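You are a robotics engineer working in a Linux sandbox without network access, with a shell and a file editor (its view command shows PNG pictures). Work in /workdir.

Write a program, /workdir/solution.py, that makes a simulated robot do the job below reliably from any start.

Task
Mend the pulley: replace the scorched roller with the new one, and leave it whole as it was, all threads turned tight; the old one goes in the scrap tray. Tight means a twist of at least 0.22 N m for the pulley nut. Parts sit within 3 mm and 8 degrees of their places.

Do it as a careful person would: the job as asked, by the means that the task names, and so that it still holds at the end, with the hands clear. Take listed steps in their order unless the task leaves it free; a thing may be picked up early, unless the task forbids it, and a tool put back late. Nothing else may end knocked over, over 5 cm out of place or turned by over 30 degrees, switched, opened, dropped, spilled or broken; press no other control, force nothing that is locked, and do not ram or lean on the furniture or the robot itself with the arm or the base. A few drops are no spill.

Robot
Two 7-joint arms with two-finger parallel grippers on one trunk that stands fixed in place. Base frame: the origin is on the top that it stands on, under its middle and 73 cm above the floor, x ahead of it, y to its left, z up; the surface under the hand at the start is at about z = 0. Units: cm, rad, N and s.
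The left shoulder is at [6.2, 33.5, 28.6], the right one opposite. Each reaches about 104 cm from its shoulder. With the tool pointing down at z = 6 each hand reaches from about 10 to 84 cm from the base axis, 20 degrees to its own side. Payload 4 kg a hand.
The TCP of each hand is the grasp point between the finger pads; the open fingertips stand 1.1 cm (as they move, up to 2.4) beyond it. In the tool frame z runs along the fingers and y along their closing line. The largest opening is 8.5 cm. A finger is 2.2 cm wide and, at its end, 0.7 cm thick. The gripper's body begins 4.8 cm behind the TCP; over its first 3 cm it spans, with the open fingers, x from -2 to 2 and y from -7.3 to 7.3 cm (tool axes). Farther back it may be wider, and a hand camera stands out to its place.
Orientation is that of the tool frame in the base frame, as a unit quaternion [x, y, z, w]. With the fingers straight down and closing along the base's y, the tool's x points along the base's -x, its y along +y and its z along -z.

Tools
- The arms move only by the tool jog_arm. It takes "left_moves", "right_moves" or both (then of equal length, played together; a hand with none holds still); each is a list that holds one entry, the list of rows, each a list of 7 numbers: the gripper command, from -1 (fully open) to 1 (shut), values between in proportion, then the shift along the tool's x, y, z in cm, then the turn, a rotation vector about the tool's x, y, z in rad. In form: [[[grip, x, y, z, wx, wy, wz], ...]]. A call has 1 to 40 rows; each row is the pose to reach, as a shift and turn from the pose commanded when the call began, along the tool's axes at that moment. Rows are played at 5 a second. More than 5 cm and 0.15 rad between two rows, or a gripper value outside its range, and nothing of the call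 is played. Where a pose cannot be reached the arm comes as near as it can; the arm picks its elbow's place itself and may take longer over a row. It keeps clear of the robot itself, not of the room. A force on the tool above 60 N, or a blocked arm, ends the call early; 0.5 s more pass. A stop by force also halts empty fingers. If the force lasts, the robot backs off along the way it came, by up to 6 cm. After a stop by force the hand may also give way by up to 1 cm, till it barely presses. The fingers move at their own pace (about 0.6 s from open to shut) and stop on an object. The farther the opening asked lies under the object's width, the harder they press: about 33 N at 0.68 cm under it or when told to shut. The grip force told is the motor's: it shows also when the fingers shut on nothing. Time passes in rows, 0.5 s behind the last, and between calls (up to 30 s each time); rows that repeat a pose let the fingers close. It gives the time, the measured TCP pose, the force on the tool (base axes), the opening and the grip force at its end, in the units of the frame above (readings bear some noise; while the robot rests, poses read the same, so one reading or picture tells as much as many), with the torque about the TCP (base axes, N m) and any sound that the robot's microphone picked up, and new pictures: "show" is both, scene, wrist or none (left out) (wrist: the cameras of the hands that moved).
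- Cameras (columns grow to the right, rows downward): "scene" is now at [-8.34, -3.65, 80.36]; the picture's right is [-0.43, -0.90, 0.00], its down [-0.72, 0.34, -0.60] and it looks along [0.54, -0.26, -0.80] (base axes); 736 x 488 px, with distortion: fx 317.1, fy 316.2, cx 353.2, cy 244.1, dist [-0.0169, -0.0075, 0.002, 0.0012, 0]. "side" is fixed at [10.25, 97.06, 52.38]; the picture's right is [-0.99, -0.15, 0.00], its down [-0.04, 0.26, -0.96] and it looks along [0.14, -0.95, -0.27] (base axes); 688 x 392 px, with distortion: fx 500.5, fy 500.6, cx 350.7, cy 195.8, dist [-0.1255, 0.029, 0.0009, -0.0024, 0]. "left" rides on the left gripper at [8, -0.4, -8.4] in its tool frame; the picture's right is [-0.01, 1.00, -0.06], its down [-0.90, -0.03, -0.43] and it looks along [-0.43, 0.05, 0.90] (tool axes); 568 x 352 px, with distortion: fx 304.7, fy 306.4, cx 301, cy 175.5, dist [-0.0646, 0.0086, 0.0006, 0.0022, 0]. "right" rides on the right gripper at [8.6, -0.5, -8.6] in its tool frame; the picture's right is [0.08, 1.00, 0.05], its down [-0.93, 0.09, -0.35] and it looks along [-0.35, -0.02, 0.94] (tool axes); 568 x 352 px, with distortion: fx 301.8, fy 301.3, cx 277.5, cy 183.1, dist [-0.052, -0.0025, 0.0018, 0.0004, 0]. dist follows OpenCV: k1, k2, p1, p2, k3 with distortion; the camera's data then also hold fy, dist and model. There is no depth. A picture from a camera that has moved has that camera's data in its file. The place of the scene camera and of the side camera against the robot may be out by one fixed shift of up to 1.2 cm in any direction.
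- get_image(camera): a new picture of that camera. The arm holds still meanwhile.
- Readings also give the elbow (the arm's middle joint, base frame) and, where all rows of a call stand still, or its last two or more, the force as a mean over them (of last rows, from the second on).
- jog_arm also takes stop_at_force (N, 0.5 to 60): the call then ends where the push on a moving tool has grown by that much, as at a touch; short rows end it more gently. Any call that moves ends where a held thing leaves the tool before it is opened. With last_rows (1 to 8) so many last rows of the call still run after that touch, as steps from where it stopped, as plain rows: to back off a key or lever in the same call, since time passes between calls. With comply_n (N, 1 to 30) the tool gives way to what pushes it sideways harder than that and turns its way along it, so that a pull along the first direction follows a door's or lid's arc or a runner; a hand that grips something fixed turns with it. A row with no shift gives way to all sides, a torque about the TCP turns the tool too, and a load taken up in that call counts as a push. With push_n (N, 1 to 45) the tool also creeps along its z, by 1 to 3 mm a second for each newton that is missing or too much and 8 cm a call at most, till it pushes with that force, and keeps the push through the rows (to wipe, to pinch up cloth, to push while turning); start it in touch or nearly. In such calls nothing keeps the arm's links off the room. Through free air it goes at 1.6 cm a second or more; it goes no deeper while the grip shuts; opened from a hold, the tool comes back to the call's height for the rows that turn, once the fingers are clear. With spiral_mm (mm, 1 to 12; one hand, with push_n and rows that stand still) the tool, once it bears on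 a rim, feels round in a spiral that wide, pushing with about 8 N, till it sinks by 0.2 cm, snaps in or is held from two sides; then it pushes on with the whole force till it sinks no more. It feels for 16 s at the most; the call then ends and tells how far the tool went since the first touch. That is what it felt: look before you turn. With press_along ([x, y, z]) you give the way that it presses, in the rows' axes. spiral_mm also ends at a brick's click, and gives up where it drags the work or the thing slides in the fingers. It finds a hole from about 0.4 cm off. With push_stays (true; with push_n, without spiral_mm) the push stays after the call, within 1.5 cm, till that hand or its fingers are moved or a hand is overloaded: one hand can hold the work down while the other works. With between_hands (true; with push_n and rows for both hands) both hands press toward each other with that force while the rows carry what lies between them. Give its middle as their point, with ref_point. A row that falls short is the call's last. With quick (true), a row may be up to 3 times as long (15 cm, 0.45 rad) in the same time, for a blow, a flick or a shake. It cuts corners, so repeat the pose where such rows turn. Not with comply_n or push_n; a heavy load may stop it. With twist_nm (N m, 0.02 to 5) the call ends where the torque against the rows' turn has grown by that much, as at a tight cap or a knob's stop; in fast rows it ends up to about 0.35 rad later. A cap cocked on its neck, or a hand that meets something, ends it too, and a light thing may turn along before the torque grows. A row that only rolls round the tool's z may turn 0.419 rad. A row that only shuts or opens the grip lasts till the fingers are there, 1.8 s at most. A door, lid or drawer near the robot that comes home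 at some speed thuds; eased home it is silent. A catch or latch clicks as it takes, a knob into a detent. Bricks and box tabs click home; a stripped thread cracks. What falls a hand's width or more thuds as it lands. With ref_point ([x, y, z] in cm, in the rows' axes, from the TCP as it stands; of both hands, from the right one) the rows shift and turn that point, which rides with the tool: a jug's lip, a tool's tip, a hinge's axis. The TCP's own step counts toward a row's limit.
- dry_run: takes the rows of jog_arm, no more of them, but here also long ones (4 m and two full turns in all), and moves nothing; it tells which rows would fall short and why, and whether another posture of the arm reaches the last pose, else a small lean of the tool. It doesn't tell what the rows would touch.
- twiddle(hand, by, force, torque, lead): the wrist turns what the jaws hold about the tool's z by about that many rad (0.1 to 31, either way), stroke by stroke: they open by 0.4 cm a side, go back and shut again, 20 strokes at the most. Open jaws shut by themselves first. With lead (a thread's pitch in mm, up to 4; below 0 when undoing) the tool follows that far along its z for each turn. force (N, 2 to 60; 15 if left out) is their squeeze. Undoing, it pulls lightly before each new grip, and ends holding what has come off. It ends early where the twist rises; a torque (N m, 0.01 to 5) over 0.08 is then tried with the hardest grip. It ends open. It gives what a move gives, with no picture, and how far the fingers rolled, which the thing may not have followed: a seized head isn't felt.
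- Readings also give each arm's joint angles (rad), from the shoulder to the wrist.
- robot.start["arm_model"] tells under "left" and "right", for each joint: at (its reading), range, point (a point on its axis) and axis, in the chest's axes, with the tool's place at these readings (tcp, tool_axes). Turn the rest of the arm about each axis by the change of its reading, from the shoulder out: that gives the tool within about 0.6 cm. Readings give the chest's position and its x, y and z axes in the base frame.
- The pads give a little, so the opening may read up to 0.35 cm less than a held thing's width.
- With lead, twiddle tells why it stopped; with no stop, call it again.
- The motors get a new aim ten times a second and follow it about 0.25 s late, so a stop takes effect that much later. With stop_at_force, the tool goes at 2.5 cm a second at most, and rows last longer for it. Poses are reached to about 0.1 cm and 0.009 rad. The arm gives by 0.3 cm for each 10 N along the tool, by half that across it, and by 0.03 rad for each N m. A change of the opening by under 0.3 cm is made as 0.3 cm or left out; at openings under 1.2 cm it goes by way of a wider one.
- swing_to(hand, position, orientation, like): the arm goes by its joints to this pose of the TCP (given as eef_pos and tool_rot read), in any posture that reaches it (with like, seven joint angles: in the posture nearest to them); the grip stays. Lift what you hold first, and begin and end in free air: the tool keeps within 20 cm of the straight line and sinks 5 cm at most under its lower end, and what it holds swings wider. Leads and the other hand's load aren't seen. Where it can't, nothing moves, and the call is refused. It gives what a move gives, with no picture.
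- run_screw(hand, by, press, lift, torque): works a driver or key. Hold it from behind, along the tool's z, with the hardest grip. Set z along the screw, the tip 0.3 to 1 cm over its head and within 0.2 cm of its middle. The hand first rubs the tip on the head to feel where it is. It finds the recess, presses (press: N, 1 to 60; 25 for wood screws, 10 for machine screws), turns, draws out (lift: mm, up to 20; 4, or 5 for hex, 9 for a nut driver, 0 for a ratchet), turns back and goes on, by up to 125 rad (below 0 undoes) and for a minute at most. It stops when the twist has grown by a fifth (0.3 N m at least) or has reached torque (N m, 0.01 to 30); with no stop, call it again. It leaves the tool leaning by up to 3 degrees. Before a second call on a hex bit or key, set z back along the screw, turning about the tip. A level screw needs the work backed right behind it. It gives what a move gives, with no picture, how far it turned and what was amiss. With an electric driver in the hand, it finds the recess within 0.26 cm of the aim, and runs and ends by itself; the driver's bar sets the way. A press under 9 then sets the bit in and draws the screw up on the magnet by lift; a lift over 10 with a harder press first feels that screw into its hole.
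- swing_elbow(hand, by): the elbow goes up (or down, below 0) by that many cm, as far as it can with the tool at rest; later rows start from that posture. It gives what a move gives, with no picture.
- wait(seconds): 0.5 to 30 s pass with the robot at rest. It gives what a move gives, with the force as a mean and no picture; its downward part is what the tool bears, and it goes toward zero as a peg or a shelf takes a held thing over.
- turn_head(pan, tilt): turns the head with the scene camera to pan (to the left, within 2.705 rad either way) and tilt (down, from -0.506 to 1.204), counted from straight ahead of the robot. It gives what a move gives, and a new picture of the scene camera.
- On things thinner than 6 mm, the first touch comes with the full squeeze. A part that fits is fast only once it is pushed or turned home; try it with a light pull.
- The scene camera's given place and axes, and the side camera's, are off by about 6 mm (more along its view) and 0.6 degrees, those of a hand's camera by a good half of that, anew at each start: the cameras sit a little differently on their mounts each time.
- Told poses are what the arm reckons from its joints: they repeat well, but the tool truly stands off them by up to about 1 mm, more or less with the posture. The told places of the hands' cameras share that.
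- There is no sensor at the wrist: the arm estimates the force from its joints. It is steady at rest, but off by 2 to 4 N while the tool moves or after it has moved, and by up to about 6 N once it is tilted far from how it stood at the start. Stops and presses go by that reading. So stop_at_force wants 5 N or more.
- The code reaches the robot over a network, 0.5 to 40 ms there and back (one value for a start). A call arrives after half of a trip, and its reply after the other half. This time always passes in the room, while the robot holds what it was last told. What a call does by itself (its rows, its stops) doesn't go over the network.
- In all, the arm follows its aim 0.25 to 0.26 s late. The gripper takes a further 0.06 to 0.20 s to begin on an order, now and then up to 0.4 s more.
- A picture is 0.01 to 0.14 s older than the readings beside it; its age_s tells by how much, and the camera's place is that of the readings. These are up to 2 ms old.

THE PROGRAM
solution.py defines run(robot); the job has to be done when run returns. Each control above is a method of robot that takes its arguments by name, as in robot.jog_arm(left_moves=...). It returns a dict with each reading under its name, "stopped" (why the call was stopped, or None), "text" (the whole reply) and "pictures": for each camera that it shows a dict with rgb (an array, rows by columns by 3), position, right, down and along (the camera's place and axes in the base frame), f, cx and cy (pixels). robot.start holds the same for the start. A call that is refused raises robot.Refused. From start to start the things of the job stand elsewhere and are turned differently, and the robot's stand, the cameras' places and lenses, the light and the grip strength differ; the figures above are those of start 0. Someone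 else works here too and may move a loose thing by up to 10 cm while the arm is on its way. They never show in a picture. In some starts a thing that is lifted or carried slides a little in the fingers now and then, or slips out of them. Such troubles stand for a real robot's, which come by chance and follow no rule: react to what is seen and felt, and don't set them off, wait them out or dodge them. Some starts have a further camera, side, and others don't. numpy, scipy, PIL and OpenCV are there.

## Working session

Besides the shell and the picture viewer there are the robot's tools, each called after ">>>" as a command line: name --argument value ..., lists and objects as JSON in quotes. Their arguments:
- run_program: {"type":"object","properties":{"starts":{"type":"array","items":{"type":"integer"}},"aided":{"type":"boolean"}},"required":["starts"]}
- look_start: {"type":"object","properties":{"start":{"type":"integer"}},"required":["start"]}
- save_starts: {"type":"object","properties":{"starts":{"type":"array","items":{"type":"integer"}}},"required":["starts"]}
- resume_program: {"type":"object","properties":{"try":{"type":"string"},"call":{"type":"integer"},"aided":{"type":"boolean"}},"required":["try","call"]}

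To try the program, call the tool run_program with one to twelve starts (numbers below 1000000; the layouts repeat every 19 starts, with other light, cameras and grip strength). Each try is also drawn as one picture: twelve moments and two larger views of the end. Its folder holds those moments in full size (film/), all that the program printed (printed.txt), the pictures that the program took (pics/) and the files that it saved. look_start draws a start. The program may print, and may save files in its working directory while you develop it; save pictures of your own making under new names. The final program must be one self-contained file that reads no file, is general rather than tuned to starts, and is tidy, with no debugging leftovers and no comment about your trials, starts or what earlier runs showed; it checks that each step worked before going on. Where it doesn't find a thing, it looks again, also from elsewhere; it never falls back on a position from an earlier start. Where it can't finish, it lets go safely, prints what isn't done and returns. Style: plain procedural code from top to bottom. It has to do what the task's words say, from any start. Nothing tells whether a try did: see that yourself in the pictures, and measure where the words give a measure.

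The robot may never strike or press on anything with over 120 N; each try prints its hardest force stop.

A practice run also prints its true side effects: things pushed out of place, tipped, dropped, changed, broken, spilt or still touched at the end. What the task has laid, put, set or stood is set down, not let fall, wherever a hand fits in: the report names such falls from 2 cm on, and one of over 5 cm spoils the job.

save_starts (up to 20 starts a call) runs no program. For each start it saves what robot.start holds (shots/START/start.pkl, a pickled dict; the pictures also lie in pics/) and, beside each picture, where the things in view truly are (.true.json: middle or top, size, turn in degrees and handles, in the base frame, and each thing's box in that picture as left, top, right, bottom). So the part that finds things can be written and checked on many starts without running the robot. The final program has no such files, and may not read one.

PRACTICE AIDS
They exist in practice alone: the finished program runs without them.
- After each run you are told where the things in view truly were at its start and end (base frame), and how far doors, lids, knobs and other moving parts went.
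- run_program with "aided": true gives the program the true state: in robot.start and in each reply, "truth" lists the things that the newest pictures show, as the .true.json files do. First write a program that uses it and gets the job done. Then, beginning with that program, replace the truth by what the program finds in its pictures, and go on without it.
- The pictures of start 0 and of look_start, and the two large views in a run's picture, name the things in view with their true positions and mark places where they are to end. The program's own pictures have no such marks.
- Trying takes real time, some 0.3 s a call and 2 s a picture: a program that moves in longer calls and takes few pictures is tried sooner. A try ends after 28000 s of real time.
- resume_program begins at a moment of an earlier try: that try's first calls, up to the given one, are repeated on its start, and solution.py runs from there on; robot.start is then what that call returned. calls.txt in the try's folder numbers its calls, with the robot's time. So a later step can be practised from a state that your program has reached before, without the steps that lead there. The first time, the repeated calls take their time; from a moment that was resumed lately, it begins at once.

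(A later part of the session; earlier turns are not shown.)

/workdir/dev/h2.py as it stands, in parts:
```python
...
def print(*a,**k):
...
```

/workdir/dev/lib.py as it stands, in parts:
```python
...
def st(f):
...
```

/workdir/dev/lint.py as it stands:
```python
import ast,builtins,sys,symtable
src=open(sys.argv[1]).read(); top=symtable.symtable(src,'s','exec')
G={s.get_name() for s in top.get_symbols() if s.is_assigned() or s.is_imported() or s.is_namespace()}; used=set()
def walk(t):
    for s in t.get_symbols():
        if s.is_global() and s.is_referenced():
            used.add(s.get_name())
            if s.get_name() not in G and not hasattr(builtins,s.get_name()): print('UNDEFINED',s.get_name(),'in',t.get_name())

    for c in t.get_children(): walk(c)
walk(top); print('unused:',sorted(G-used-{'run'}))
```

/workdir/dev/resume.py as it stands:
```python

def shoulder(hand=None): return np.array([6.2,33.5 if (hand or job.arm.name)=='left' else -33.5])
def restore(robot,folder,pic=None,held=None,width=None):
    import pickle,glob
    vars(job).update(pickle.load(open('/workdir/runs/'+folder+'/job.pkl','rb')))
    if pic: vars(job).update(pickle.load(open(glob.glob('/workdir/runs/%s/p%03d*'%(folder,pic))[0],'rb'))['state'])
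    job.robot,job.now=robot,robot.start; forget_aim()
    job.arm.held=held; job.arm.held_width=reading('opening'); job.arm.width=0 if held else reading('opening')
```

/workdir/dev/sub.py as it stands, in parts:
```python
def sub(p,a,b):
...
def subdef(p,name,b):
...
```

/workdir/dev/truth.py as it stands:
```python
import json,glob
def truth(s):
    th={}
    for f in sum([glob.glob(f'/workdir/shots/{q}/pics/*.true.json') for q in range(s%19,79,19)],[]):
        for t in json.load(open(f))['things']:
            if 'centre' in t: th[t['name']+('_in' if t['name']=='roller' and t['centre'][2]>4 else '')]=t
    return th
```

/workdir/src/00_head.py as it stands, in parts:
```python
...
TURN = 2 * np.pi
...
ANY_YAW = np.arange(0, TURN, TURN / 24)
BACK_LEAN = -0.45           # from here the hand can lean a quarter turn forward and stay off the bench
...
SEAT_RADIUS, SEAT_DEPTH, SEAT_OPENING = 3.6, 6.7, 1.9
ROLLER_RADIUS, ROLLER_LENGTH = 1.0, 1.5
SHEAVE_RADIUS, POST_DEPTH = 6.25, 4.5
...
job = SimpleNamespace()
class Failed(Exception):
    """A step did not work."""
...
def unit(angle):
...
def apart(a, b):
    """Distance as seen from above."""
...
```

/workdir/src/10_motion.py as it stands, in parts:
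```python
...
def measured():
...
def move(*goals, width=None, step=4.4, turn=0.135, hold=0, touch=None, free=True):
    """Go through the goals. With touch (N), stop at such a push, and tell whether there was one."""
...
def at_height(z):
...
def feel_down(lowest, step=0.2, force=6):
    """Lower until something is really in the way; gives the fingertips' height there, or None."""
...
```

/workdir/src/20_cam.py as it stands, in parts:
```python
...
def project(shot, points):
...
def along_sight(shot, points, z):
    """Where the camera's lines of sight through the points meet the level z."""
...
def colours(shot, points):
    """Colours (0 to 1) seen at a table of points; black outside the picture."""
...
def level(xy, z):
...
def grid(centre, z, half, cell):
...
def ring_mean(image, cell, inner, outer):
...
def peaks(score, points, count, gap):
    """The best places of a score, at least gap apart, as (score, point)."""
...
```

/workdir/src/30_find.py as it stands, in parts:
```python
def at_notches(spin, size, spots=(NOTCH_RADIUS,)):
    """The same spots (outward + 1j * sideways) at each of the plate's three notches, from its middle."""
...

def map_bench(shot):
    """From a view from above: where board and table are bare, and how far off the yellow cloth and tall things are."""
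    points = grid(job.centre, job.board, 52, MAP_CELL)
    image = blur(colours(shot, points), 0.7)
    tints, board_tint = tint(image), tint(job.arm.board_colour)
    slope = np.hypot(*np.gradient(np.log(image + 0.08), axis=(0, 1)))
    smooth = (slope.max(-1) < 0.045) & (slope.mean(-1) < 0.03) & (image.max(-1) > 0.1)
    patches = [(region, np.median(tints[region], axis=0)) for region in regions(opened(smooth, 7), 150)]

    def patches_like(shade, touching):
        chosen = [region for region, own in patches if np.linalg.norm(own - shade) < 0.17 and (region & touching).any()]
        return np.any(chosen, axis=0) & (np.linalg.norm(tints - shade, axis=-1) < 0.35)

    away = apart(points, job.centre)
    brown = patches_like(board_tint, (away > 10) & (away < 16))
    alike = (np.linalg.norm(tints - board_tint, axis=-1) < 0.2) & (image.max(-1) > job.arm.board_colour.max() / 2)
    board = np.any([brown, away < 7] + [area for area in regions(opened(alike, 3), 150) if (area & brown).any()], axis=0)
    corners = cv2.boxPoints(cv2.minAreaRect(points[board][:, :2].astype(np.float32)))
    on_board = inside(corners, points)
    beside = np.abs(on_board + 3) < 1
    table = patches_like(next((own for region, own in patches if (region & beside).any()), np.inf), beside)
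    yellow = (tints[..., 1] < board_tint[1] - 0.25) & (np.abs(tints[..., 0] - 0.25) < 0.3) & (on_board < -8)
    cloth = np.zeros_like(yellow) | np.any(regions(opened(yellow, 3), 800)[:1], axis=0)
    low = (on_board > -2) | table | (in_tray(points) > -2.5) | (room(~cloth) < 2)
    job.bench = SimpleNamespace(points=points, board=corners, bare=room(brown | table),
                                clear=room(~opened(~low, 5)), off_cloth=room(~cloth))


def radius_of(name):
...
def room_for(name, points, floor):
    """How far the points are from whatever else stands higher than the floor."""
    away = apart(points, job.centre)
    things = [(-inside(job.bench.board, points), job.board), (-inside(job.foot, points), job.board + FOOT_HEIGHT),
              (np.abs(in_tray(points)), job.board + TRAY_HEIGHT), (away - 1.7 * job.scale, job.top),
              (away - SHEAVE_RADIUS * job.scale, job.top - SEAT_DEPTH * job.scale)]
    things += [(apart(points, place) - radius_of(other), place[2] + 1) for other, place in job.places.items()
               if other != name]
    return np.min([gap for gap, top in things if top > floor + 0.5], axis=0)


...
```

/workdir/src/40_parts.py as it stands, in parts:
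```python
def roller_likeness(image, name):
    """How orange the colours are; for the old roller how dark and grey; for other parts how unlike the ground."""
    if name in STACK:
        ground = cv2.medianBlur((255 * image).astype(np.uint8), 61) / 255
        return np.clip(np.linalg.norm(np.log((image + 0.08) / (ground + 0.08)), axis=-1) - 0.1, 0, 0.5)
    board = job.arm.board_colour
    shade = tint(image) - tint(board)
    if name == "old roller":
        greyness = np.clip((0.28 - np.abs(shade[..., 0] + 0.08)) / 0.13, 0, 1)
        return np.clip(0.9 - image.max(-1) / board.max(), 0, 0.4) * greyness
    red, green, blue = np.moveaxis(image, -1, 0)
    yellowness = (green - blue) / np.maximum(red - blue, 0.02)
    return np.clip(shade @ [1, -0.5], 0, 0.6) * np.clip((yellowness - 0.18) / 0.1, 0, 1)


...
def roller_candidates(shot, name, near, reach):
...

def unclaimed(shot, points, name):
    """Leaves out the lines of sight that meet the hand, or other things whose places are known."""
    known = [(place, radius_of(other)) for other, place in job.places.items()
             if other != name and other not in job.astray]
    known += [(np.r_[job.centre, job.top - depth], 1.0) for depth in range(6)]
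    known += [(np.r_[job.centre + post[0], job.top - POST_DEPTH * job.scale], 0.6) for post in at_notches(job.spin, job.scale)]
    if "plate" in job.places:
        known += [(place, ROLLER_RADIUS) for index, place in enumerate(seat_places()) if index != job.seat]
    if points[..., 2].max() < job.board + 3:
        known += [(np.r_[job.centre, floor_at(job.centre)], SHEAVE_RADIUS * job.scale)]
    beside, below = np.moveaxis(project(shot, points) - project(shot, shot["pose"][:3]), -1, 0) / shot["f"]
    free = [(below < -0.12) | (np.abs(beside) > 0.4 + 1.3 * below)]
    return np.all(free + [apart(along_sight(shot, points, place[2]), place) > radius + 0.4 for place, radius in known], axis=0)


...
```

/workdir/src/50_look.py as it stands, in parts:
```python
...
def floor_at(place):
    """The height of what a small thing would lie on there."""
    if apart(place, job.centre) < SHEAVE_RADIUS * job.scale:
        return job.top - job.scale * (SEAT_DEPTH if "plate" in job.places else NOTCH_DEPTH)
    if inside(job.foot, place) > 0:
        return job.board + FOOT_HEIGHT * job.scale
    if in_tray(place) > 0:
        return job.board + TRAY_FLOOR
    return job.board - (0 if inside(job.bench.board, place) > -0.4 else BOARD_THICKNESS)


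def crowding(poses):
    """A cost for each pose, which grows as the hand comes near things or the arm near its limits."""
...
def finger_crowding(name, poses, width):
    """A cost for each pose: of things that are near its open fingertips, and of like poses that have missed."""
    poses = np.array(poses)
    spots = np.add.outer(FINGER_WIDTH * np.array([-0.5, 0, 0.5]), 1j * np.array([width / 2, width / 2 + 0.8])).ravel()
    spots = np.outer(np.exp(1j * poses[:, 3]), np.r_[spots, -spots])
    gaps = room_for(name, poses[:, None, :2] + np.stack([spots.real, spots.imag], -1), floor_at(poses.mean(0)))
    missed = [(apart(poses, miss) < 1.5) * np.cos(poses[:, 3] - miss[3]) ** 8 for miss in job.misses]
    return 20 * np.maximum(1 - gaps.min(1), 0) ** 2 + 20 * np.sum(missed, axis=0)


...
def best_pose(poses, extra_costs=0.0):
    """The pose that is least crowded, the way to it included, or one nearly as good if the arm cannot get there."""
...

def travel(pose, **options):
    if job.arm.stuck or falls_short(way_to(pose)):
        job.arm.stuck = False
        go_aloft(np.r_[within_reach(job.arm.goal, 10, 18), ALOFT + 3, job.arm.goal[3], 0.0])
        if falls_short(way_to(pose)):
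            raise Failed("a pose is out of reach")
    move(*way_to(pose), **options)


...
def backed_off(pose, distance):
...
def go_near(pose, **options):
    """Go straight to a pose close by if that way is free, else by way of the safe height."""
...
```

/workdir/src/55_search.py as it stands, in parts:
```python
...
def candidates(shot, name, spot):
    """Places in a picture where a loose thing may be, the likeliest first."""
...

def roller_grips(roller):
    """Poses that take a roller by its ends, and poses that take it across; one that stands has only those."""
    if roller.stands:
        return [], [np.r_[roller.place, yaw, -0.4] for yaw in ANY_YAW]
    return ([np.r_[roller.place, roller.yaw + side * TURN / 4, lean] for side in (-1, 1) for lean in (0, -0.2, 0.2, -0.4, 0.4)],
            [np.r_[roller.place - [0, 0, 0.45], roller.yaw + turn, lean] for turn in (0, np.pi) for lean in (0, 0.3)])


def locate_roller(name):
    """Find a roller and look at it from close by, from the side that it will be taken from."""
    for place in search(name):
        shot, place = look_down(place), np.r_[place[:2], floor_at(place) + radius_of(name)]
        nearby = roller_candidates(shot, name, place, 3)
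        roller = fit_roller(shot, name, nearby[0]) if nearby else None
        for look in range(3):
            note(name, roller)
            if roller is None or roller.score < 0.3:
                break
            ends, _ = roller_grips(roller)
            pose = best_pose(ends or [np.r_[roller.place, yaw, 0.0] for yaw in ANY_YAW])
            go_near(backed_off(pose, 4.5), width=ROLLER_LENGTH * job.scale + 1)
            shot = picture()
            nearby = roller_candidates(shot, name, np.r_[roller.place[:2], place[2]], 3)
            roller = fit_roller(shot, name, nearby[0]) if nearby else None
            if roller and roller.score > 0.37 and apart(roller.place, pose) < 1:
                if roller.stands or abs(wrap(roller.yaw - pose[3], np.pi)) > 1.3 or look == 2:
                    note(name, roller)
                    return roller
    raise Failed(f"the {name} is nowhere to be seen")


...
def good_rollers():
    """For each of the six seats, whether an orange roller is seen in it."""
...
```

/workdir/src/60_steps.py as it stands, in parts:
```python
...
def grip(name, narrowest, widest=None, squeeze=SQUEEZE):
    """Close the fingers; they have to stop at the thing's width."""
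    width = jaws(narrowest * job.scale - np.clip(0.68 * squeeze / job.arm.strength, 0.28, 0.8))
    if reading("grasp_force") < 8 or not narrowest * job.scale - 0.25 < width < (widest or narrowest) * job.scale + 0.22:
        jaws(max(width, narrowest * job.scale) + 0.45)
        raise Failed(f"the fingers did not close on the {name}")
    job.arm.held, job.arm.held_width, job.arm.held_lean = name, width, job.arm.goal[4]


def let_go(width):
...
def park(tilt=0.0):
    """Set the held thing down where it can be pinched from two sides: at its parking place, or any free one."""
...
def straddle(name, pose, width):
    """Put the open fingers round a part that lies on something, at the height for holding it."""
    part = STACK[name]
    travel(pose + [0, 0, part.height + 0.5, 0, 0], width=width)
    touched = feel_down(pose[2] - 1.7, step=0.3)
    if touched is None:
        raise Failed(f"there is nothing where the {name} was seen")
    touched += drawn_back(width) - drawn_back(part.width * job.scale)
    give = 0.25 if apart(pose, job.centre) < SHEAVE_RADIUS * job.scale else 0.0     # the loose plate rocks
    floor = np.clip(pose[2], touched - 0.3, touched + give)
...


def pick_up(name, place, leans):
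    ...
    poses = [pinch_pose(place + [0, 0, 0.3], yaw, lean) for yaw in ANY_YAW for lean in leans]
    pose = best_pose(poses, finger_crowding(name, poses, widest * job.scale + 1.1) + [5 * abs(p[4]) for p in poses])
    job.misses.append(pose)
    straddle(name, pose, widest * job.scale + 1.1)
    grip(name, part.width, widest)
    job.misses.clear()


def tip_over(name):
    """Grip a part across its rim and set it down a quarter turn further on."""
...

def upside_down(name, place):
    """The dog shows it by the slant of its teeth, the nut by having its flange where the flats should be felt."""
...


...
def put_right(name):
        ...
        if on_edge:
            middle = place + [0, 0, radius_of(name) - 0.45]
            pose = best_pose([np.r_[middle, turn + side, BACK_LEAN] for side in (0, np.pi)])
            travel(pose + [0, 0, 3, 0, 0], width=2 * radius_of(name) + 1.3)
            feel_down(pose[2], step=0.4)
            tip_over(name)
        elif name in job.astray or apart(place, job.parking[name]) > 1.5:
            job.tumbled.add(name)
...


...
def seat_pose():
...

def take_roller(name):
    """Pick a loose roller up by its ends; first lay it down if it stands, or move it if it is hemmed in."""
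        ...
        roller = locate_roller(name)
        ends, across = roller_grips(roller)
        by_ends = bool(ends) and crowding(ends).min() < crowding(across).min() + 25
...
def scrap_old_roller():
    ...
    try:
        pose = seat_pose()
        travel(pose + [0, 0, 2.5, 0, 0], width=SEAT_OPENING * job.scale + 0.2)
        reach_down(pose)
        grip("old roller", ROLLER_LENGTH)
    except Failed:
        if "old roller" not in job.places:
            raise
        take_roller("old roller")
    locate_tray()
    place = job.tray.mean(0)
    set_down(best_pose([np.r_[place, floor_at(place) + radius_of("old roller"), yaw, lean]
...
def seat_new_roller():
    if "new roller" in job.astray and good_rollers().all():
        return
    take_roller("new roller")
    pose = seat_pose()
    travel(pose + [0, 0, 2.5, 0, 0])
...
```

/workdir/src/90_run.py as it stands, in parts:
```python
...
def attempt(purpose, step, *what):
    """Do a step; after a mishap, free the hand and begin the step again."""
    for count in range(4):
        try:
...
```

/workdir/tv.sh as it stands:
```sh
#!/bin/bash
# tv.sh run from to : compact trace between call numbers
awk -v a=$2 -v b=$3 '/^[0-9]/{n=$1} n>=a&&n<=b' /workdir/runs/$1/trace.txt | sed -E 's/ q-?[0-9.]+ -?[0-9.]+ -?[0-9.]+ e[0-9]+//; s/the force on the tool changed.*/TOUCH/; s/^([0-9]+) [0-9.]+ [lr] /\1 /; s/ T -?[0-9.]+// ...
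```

View /workdir/v/a.png

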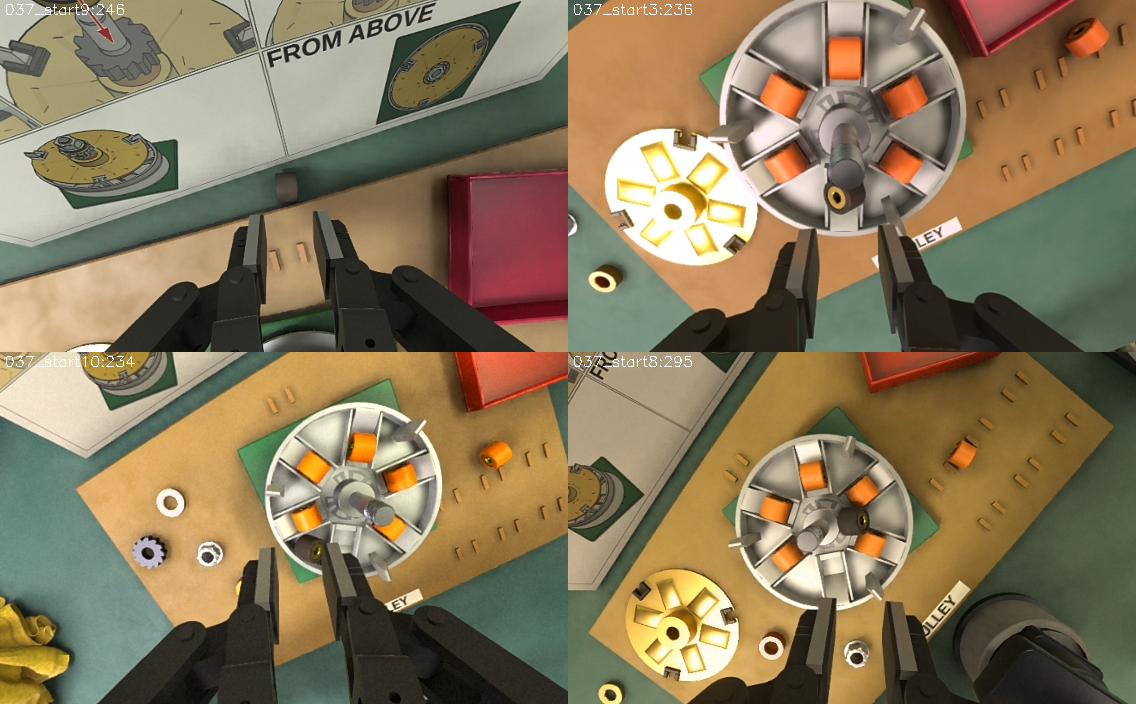

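```bash
cd /workdir; cat > dev/t15.py <<'E'
exec(open('dev/lib.py').read())
for r,n0 in(('3',200),('8',276),('10',215)):
  out=[]
  for f in sorted(glob.glob('runs/037_start%s/p*'%r)):
    if int(f.split('/p')[1][:3])<n0 or not('good_rollers' in f or 'search' in f): continue
    s=st(f); t=next((x for x in s['truth'] or [] if x['name']=='scorched roller'),None)
    if not t: continue
    pts=grid(job.centre,floor_at(job.centre)+0.5,7,0.15); b=colours(s,pts).max(-1); ins=apart(pts,job.centre)<5.3*job.scale
    dark=np.clip(1-b/np.median(b[ins]),0,1)
    sc=ring_mean(dark,0.15,0,0.9)*ins*unclaimed(s,pts,'old roller')
    out.append('%s%.0f '%('G' if 'good' in f else 's',apart(s['position'],job.centre))+' '.join('%.2f/%.1f'%(v,apart(p,t['centre'])) for v,p in peaks(sc,pts,2,2)))
  print(r,' | '.join(out[:9]))
E
python dev/t15.py
```

```text
Traceback (most recent call last):
  File "/workdir/dev/t15.py", line 5, in <module>
    if int(f.split('/p')[1][:3])<n0 or not('good_rollers' in f or 'search' in f): continue
       ~~~^^^^^^^^^^^^^^^^^^^^^^
ValueError: invalid literal for int() with base 10: 'ics'
```

```bash
cd /workdir && sed -i "s#start%s/p\*'#start%s/p*pkl'#" dev/t15.py; python dev/t15.py
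```

```text
3 G2 0.56/0.4 0.44/5.2 | G2 0.54/0.5 0.44/5.1 | s2 0.53/0.4 0.40/5.0 | G2 0.57/0.3 0.42/5.1 | s2 0.54/0.4 0.38/5.0
8 G2 0.64/0.5 0.34/7.8 | s11 0.63/0.3 0.44/7.8 | s2 0.63/0.3 0.39/2.3 | s20 0.00/7.4 0.00/6.1 | s10 0.52/0.4 0.36/3.9 | G2 0.60/0.5 0.32/4.1 | s11 0.63/0.5 0.43/7.7 | s2 0.62/0.5 0.38/2.5 | s19 0.67/0.4 0.50/1.7
10 G2 0.39/7.6 0.35/1.8 | s7 0.46/7.3 0.41/6.1 | s2 0.59/0.9 0.35/7.4 | s19 0.47/1.6 0.45/7.1 | s13 nan/12.2 nan/10.2 | G2 0.49/0.8 0.39/3.8 | s7 0.49/7.3 0.40/6.4 | s2 0.38/7.4 0.38/0.8 | s20 0.00/11.8 0.00/9.8/workdir/dev/t15.py:9: RuntimeWarning: divide by zero encountered in divide
  dark=np.clip(1-b/np.median(b[ins]),0,1)
/workdir/dev/t15.py:9: RuntimeWarning: invalid value encountered in divide
  dark=np.clip(1-b/np.median(b[ins]),0,1)
```

```bash
cd /workdir && (./tv.sh 037_start3 200 249; echo; ./tv.sh 037_start8 284 357) | grep -vE "travel|DRY|go_near|PIC|TRUE [^s]" | cut -c1-105
```

```text
   # 200 DROP old roller
   # 200 TROUBLE scrap the old roller o
      TRUE scorched roller [34.0, 3.4, 6.8] -145.0 78
   # 205 seats [0.62 0.66 0.24 0.65 0.69 0.64]
209 reach_down [34.26 3.53 6.89] 147.2 F -2.3 -0.7 4.2 w 2.26 1  
210 jaws [34.26 3.34 7.25] 146.9 F -2.5 -2.4 12.4 w 1.44 14  
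   # 213 TROUBLE scrap the old roller the old roller slipped out of the fingers
      TRUE scorched roller [34.2, 3.5, 6.8] -141.0 86
   # 218 seats [0.61 0.65 0.21 0.64 0.68 0.64]
222 reach_down [34.24 3.47 6.89] 147.0 F -2.3 0.5 3.8 w 2.26 1  
223 jaws [34.27 3.28 7.37] 146.9 F -3.7 -1.4 14.1 w 1.33 2  
224 jaws [34.24 3.29 7.42] 146.9 F -1.5 -0.8 -1.7 w 2.0 0  
      TRUE scorched roller [34.2, 3.5, 6.8] -130.0 88
   # 232 old roller [0.48 [34.12 3.48 7.67] True 3.48]
   # 236 old roller [0.45 [37.80 4.22 7.67] False -0.03]
   # 240 old roller [0.52 [34.42 3.37 7.67] False 2.77]
   # 243 old roller [0.47 [34.12 3.49 7.67] True 3.49]
247 reach_down [34.13 3.47 7.65] 15.1 F 0.1 0.5 0.2 w 3.11 0  
248 jaws [34.12 3.52 7.65] 15.1 F 0.0 1.7 0.3 w 1.7 1  
249 jaws [34.12 3.52 7.64] 15.1 F 0.3 0.6 -0.1 w 2.59 0  
   # 249 TROUBLE scrap the old roller the fingers did not close on the old roller

285 reach_down [19.76 1.44 6.33] 133.2 F -1.6 -1.6 2.1 w 2.18 0  
286 jaws [19.75 1.47 6.32] 133.2 F -1.0 -1.5 0.5 w 1.02 0  
287 jaws [19.75 1.47 6.32] 133.2 F -1.0 -1.6 0.5 w 2.05 0  
   # 295 old roller [0.40 [20.60 -2.78 7.26] False 2.37]
   # 299 old roller [0.19 [19.33 -4.10 7.26] False 2.38]
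   # 303 old roller [0.31 [26.98 1.81 7.26] False 0.20]
   # 306 old roller [0.26 [27.06 1.64 7.26] False 0.55]
   # 310 old roller [0.28 [21.90 -3.19 7.26] False 1.29]
   # 318 old roller [0.39 [20.74 -2.81 7.26] True -2.81]
   # 322 old roller [0.40 [20.65 -2.82 7.26] False 0.61]
   # 325 old roller [0.31 [19.00 -4.63 7.26] False 0.10]
   # 332 old roller [0.30 [26.89 1.74 7.26] False 0.56]
   # 340 old roller [0.27 [15.33 -14.49 1.63] False 1.55]
   # 348 old roller [0.37 [20.75 -2.80 7.26] True -2.80]
   # 352 old roller [0.43 [20.75 -2.73 7.26] True -2.73]
355 reach_down [20.76 -2.78 7.62] 45.3 F -1.9 -3.7 8.7 w 3.04 0  
356 reach_down [20.77 -2.77 7.62] 45.3 F -1.9 -3.8 8.7 w 3.04 0  
357 reach_down [20.77 -2.77 7.62] 45.3 F -2.0 -3.7 8.6 w 3.04 0  
   # 357 TROUBLE scrap the old roller something is in the fingers' way
```

```bash
cd /workdir && cat > /tmp/ed.py <<'E'
exec(open('dev/sub.py').read())
sub('40_parts.py','board.max(), 0, 0.4) * greyness','board.max(), 0, 0.7) * greyness')
sub('30_find.py','''def map_bench(shot):''','''def on_sheave(place):
    return apart(place, job.centre) < SHEAVE_RADIUS * job.scale


def seat_places():
    return level(job.centre + SEAT_RADIUS * job.scale * unit(job.spin + np.arange(6) * TURN / 6),
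                 job.top - SEAT_DEPTH * job.scale)


def other_things(name):
    """The places and radii of the other loose parts, of the sheave's posts, and of its rollers while it is open."""
    things = [(place, radius_of(other)) for other, place in job.places.items() if other not in job.astray | {name}]
    things += [(np.r_[job.centre + post, job.top - POST_DEPTH * job.scale], 0.5)
               for post in at_notches(job.spin, job.scale)[:, 0]]
    if "plate" in job.places:
        things += [(place, ROLLER_RADIUS) for index, place in enumerate(seat_places()) if index != job.seat]
    return things


def map_bench(shot):''')
subdef('55_search.py','seat_places','')
sub('30_find.py','''    things += [(apart(points, place) - radius_of(other), place[2] + 1) for other, place in job.places.items()
               if other != name]
''','''    things += [(apart(points, place) - radius, place[2] + 1) for place, radius in other_things(name)]
''')
subdef('40_parts.py','unclaimed','''
def unclaimed(shot, points, name):
    """Leaves out the lines of sight that meet the hand, or other things whose places are known."""
    known = other_things(name) + [(np.r_[job.centre, job.top - depth], 1.0) for depth in range(6)]
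    if points[..., 2].max() < job.board + 3:
        known.append((np.r_[job.centre, floor_at(job.centre)], SHEAVE_RADIUS * job.scale))
    free = [apart(along_sight(shot, points, place[2]), place) > radius + 0.4 for place, radius in known]
    beside, below = np.moveaxis(project(shot, points) - project(shot, shot["pose"][:3]), -1, 0) / shot["f"]
    return np.all(free, axis=0) & ((below < -0.12) | (np.abs(beside) > 0.4 + 1.3 * below))
''')
sub('50_look.py','    if apart(place, job.centre) < SHEAVE_RADIUS * job.scale:\n','    if on_sheave(place):\n')
sub('60_steps.py','0.25 if apart(pose, job.centre) < SHEAVE_RADIUS * job.scale else','0.25 if on_sheave(pose) else')
sub('50_look.py','''def travel(pose, **options):''','''def best_grip(name, poses, width, lean_cost=0.0):
    """The best of these poses for closing on a thing; beside a wall the fingers may take it off their middle."""
    shifts = (0.0, -0.7, 0.7)
    costs = [lean_cost * abs(pose[4]) + 14 * abs(shift) for pose in poses for shift in shifts]
    poses = [pose + np.r_[shift * unit(pose[3]), 0, 0, 0] for pose in poses for shift in shifts]
    job.misses.append(best_pose(poses, finger_crowding(name, poses, width) + costs))
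    return job.misses[-1]


def travel(pose, **options):''')
sub('50_look.py','(apart(poses, miss) < 1.5) * np.cos','np.maximum(1 - apart(poses, miss) / 1.2, 0) * np.cos')
sub('60_steps.py','''    pose = best_pose(poses, finger_crowding(name, poses, widest * job.scale + 1.1) + [5 * abs(p[4]) for p in poses])
    job.misses.append(pose)
    straddle(name, pose, widest * job.scale + 1.1)
    grip(name, part.width, widest)
    job.misses.clear()
''','''    straddle(name, best_grip(name, poses, widest * job.scale + 1.1, lean_cost=5), widest * job.scale + 1.1)
    grip(name, part.width, widest)
''')
sub('60_steps.py','''name, width, job.arm.goal[4]
''','''name, width, job.arm.goal[4]
    job.misses.clear()
''')
subdef('60_steps.py','reach_down','''
def reach_down(pose, slack=0.2):
    """Go down to a pose, or to no more than the slack above it; tells whether the way was free."""
    for _ in range(3):
        move(pose, step=0.5, touch=10)
        if measured()[2] < pose[2] + 0.2:
            return True
    if measured()[2] > pose[2] + slack:
        raise Failed("something is in the fingers' way")
    move(at_height(measured()[2] + 0.15), free=False)
    return False
''')
sub('60_steps.py','''            middle = place + [0, 0, radius_of(name) - 0.45]
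            pose = best_pose([np.r_[middle, turn + side, BACK_LEAN] for side in (0, np.pi)])
            travel(pose + [0, 0, 3, 0, 0], width=2 * radius_of(name) + 1.3)
            feel_down(pose[2], step=0.4)
            tip_over(name)
''','''            lay_flat(name, place, turn)
''')
sub('60_steps.py','''def upside_down(name, place):''','''def lay_flat(name, place, turn):
    """Tip over a part that stands on its edge."""
    middle, width = place + [0, 0, radius_of(name) - 0.45], 2 * radius_of(name) + 1.3
    pose = best_grip(name, [np.r_[middle[:2] + shift * unit(turn), middle[2], turn + side, BACK_LEAN]
                            for side in (0, np.pi) for shift in (0, -0.4, 0.4)], width)
    travel(pose + [0, 0, 3, 0, 0], width=width)
    reach_down(pose, slack=1.5)
    tip_over(name)


def upside_down(name, place):''')
subdef('55_search.py','roller_grips','''
def roller_grips(roller):
    """Poses that take a roller by its ends, and others that take it anyhow; on end or in the sheave it has only those."""
    if on_sheave(roller.place):
        return [], [np.r_[roller.place[:2], floor_at(roller.place) + 0.1, yaw, 0.0] for yaw in ANY_YAW]
    if roller.stands:
        return [], [np.r_[roller.place, yaw, -0.4] for yaw in ANY_YAW]
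    return ([np.r_[roller.place, roller.yaw + side * TURN / 4, lean] for side in (-1, 1) for lean in (0, -0.2, 0.2, -0.4, 0.4)],
            [np.r_[roller.place - [0, 0, 0.45], roller.yaw + turn, lean] for turn in (0, np.pi) for lean in (0, 0.3)])
''')
sub('55_search.py','''                break
            ends, _ = roller_grips(roller)''','''                break
            if on_sheave(roller.place):
                return roller
            ends, _ = roller_grips(roller)''')
subdef('60_steps.py','take_roller','''
def gripped_in_seat(name):
    """Take a roller by its ends if it lies properly in the seat that is being mended."""
    pose = seat_pose()
    travel(pose + [0, 0, 2.5, 0, 0], width=SEAT_OPENING * job.scale + 0.2)
    try:
        reach_down(pose)
        grip(name, ROLLER_LENGTH)
    except Failed:
        return False
    if measured()[2] > pose[2] + 0.25:
        let_go(SEAT_OPENING * job.scale + 0.2)
    return job.arm.held is not None


def take_roller(name):
    """Pick a loose roller up by its ends; first lay it down if it stands, or move it if it is hemmed in."""
    for _ in range(4):
        roller = locate_roller(name)
        ends, others = roller_grips(roller)
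        by_ends = bool(ends) and crowding(ends).min() < crowding(others).min() + 25
        width = (ROLLER_LENGTH if by_ends else 2 * ROLLER_RADIUS) * job.scale + 1
        pose = best_grip(name, ends if by_ends else others, width)
        go_near(backed_off(pose, 3), width=width)
        central = reach_down(pose, slack=1.0) and apart(pose, roller.place) < 0.1
        grip(name, ROLLER_LENGTH, None if by_ends else np.hypot(ROLLER_LENGTH, 2 * ROLLER_RADIUS))
        if (by_ends and central) or name == "old roller":
            return
        park(tilt=1.4 if roller.stands and not on_sheave(roller.place) else 0.0)
    raise Failed(f"the {name} cannot be taken by its ends")
''')
sub('60_steps.py','''    try:
        pose = seat_pose()
        travel(pose + [0, 0, 2.5, 0, 0], width=SEAT_OPENING * job.scale + 0.2)
        reach_down(pose)
        grip("old roller", ROLLER_LENGTH)
    except Failed:
        if "old roller" not in job.places:
            raise
        take_roller("old roller")
''','''    if not gripped_in_seat("old roller"):
        if "old roller" not in job.places:
            raise Failed("the fingers did not close on the old roller")
        take_roller("old roller")
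''')
sub('60_steps.py','''    if "new roller" in job.astray and good_rollers().all():
        return
    take_roller("new roller")
''','''    if not ("new roller" in job.astray and good_rollers().all() and gripped_in_seat("new roller")):
        take_roller("new roller")
''')
sub('90_run.py','for count in range(4):','for count in range(6):')
E
python /tmp/ed.py; grep -h "grip<scrap" runs/03[1-3]*/trace.txt -B1 | awk '/reach_down/{a=$7} /grip<scrap/{printf "%.2f ", $7-a}'; echo; cat > dev/t15.py <<'E'
exec(open('dev/lib.py').read())
for r,n0 in(('3',200),('8',276),('10',215),('9',224)):
  out=[]
  for f in sorted(glob.glob('runs/037_start%s/p*pkl'%r)):
    if int(f.split('/p')[1][:3])<n0 or not('search' in f): continue
    s=st(f); t=next((x for x in s['truth'] or [] if x['name']=='scorched roller'),None)
    if not t: continue
    near=np.r_[t['centre'][:2],floor_at(t['centre'])+1]
    out.append('%.0f: '%apart(s['position'],job.centre)+' '.join('%.1f'%apart(p,t['centre']) for p in candidates(s,'old roller',s['position']))+' n '+' '.join('%.1f'%apart(p,t['centre']) for p in roller_candidates(s,'old roller',near,3)[:2]))
  print(r,' | '.join(out[:7]))
E
python dev/t15.py
```

```text
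3 2: 0.1 5.3 11.7 n 0.4 4.9 | 2: 0.1 4.7 12.8 n 0.4 4.9
8 11: 0.1 7.9 5.6 n 0.5 5.0 | 2: 0.2 7.8 n 0.1 5.2 | 20:  n  | 10: 0.2 3.9 7.9 n 0.4 5.2 | 11: 0.1 8.0 5.5 n 0.5 5.0 | 2: 0.2 8.0 n 0.3 2.3 | 19: 0.1 4.7 n 0.8 1.4
10 7: 0.5 6.0 15.6 n 1.4 4.5 | 2: 0.2 5.9 7.4 n 0.7 3.8 | 19: 0.5 7.1 7.1 n 4.6 0.7 | 13: 0.1 3.9 6.3 n 0.3 6.7 | 7: 6.5 7.1 9.1 n 4.9 2.0 | 2: 0.3 6.5 3.7 n 3.9 0.8 | 20:  n 
9 18: 0.1 n 0.3 1.7 | 18: 0.1 24.9 n 0.3 4.7 | 18: 0.1 n 0.1 4.7
```

```bash
cd /workdir && ls && wc -l src/* && cat exp.sh build.sh final.sh
```

```text
__pycache__
best
build.sh
dev
dims.py
exp.sh
final.sh
mk.sh
pics
runs
sheet.py
shots
solution.py
src
src_v1
start0
summ.py
t1.py
t2.py
t3.py
tv.sh
v
  118 src/00_head.py
  197 src/10_motion.py
   82 src/20_cam.py
  231 src/30_find.py
  128 src/40_parts.py
  173 src/50_look.py
  128 src/55_search.py
  481 src/60_steps.py
   47 src/90_run.py
 1585 total
#!/bin/bash
cd /workdir; cat src/*.py dev/resume.py dev/$1.py dev/trace.py > solution.py; python dev/lint.py solution.py
#!/bin/bash
cd /workdir; cat src/*.py dev/trace.py > solution.py; python dev/lint.py solution.py
#!/bin/bash
cd /workdir; cat src/*.py | grep -vE '^\s*note\(|# DEV$' | python -c "
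import sys,re
t=sys.stdin.read().rstrip()+'\n'
print(re.sub(r'\n{4,}','\n\n\n',t),end='')" > solution.py; python dev/lint.py solution.py; wc -l solution.py
```

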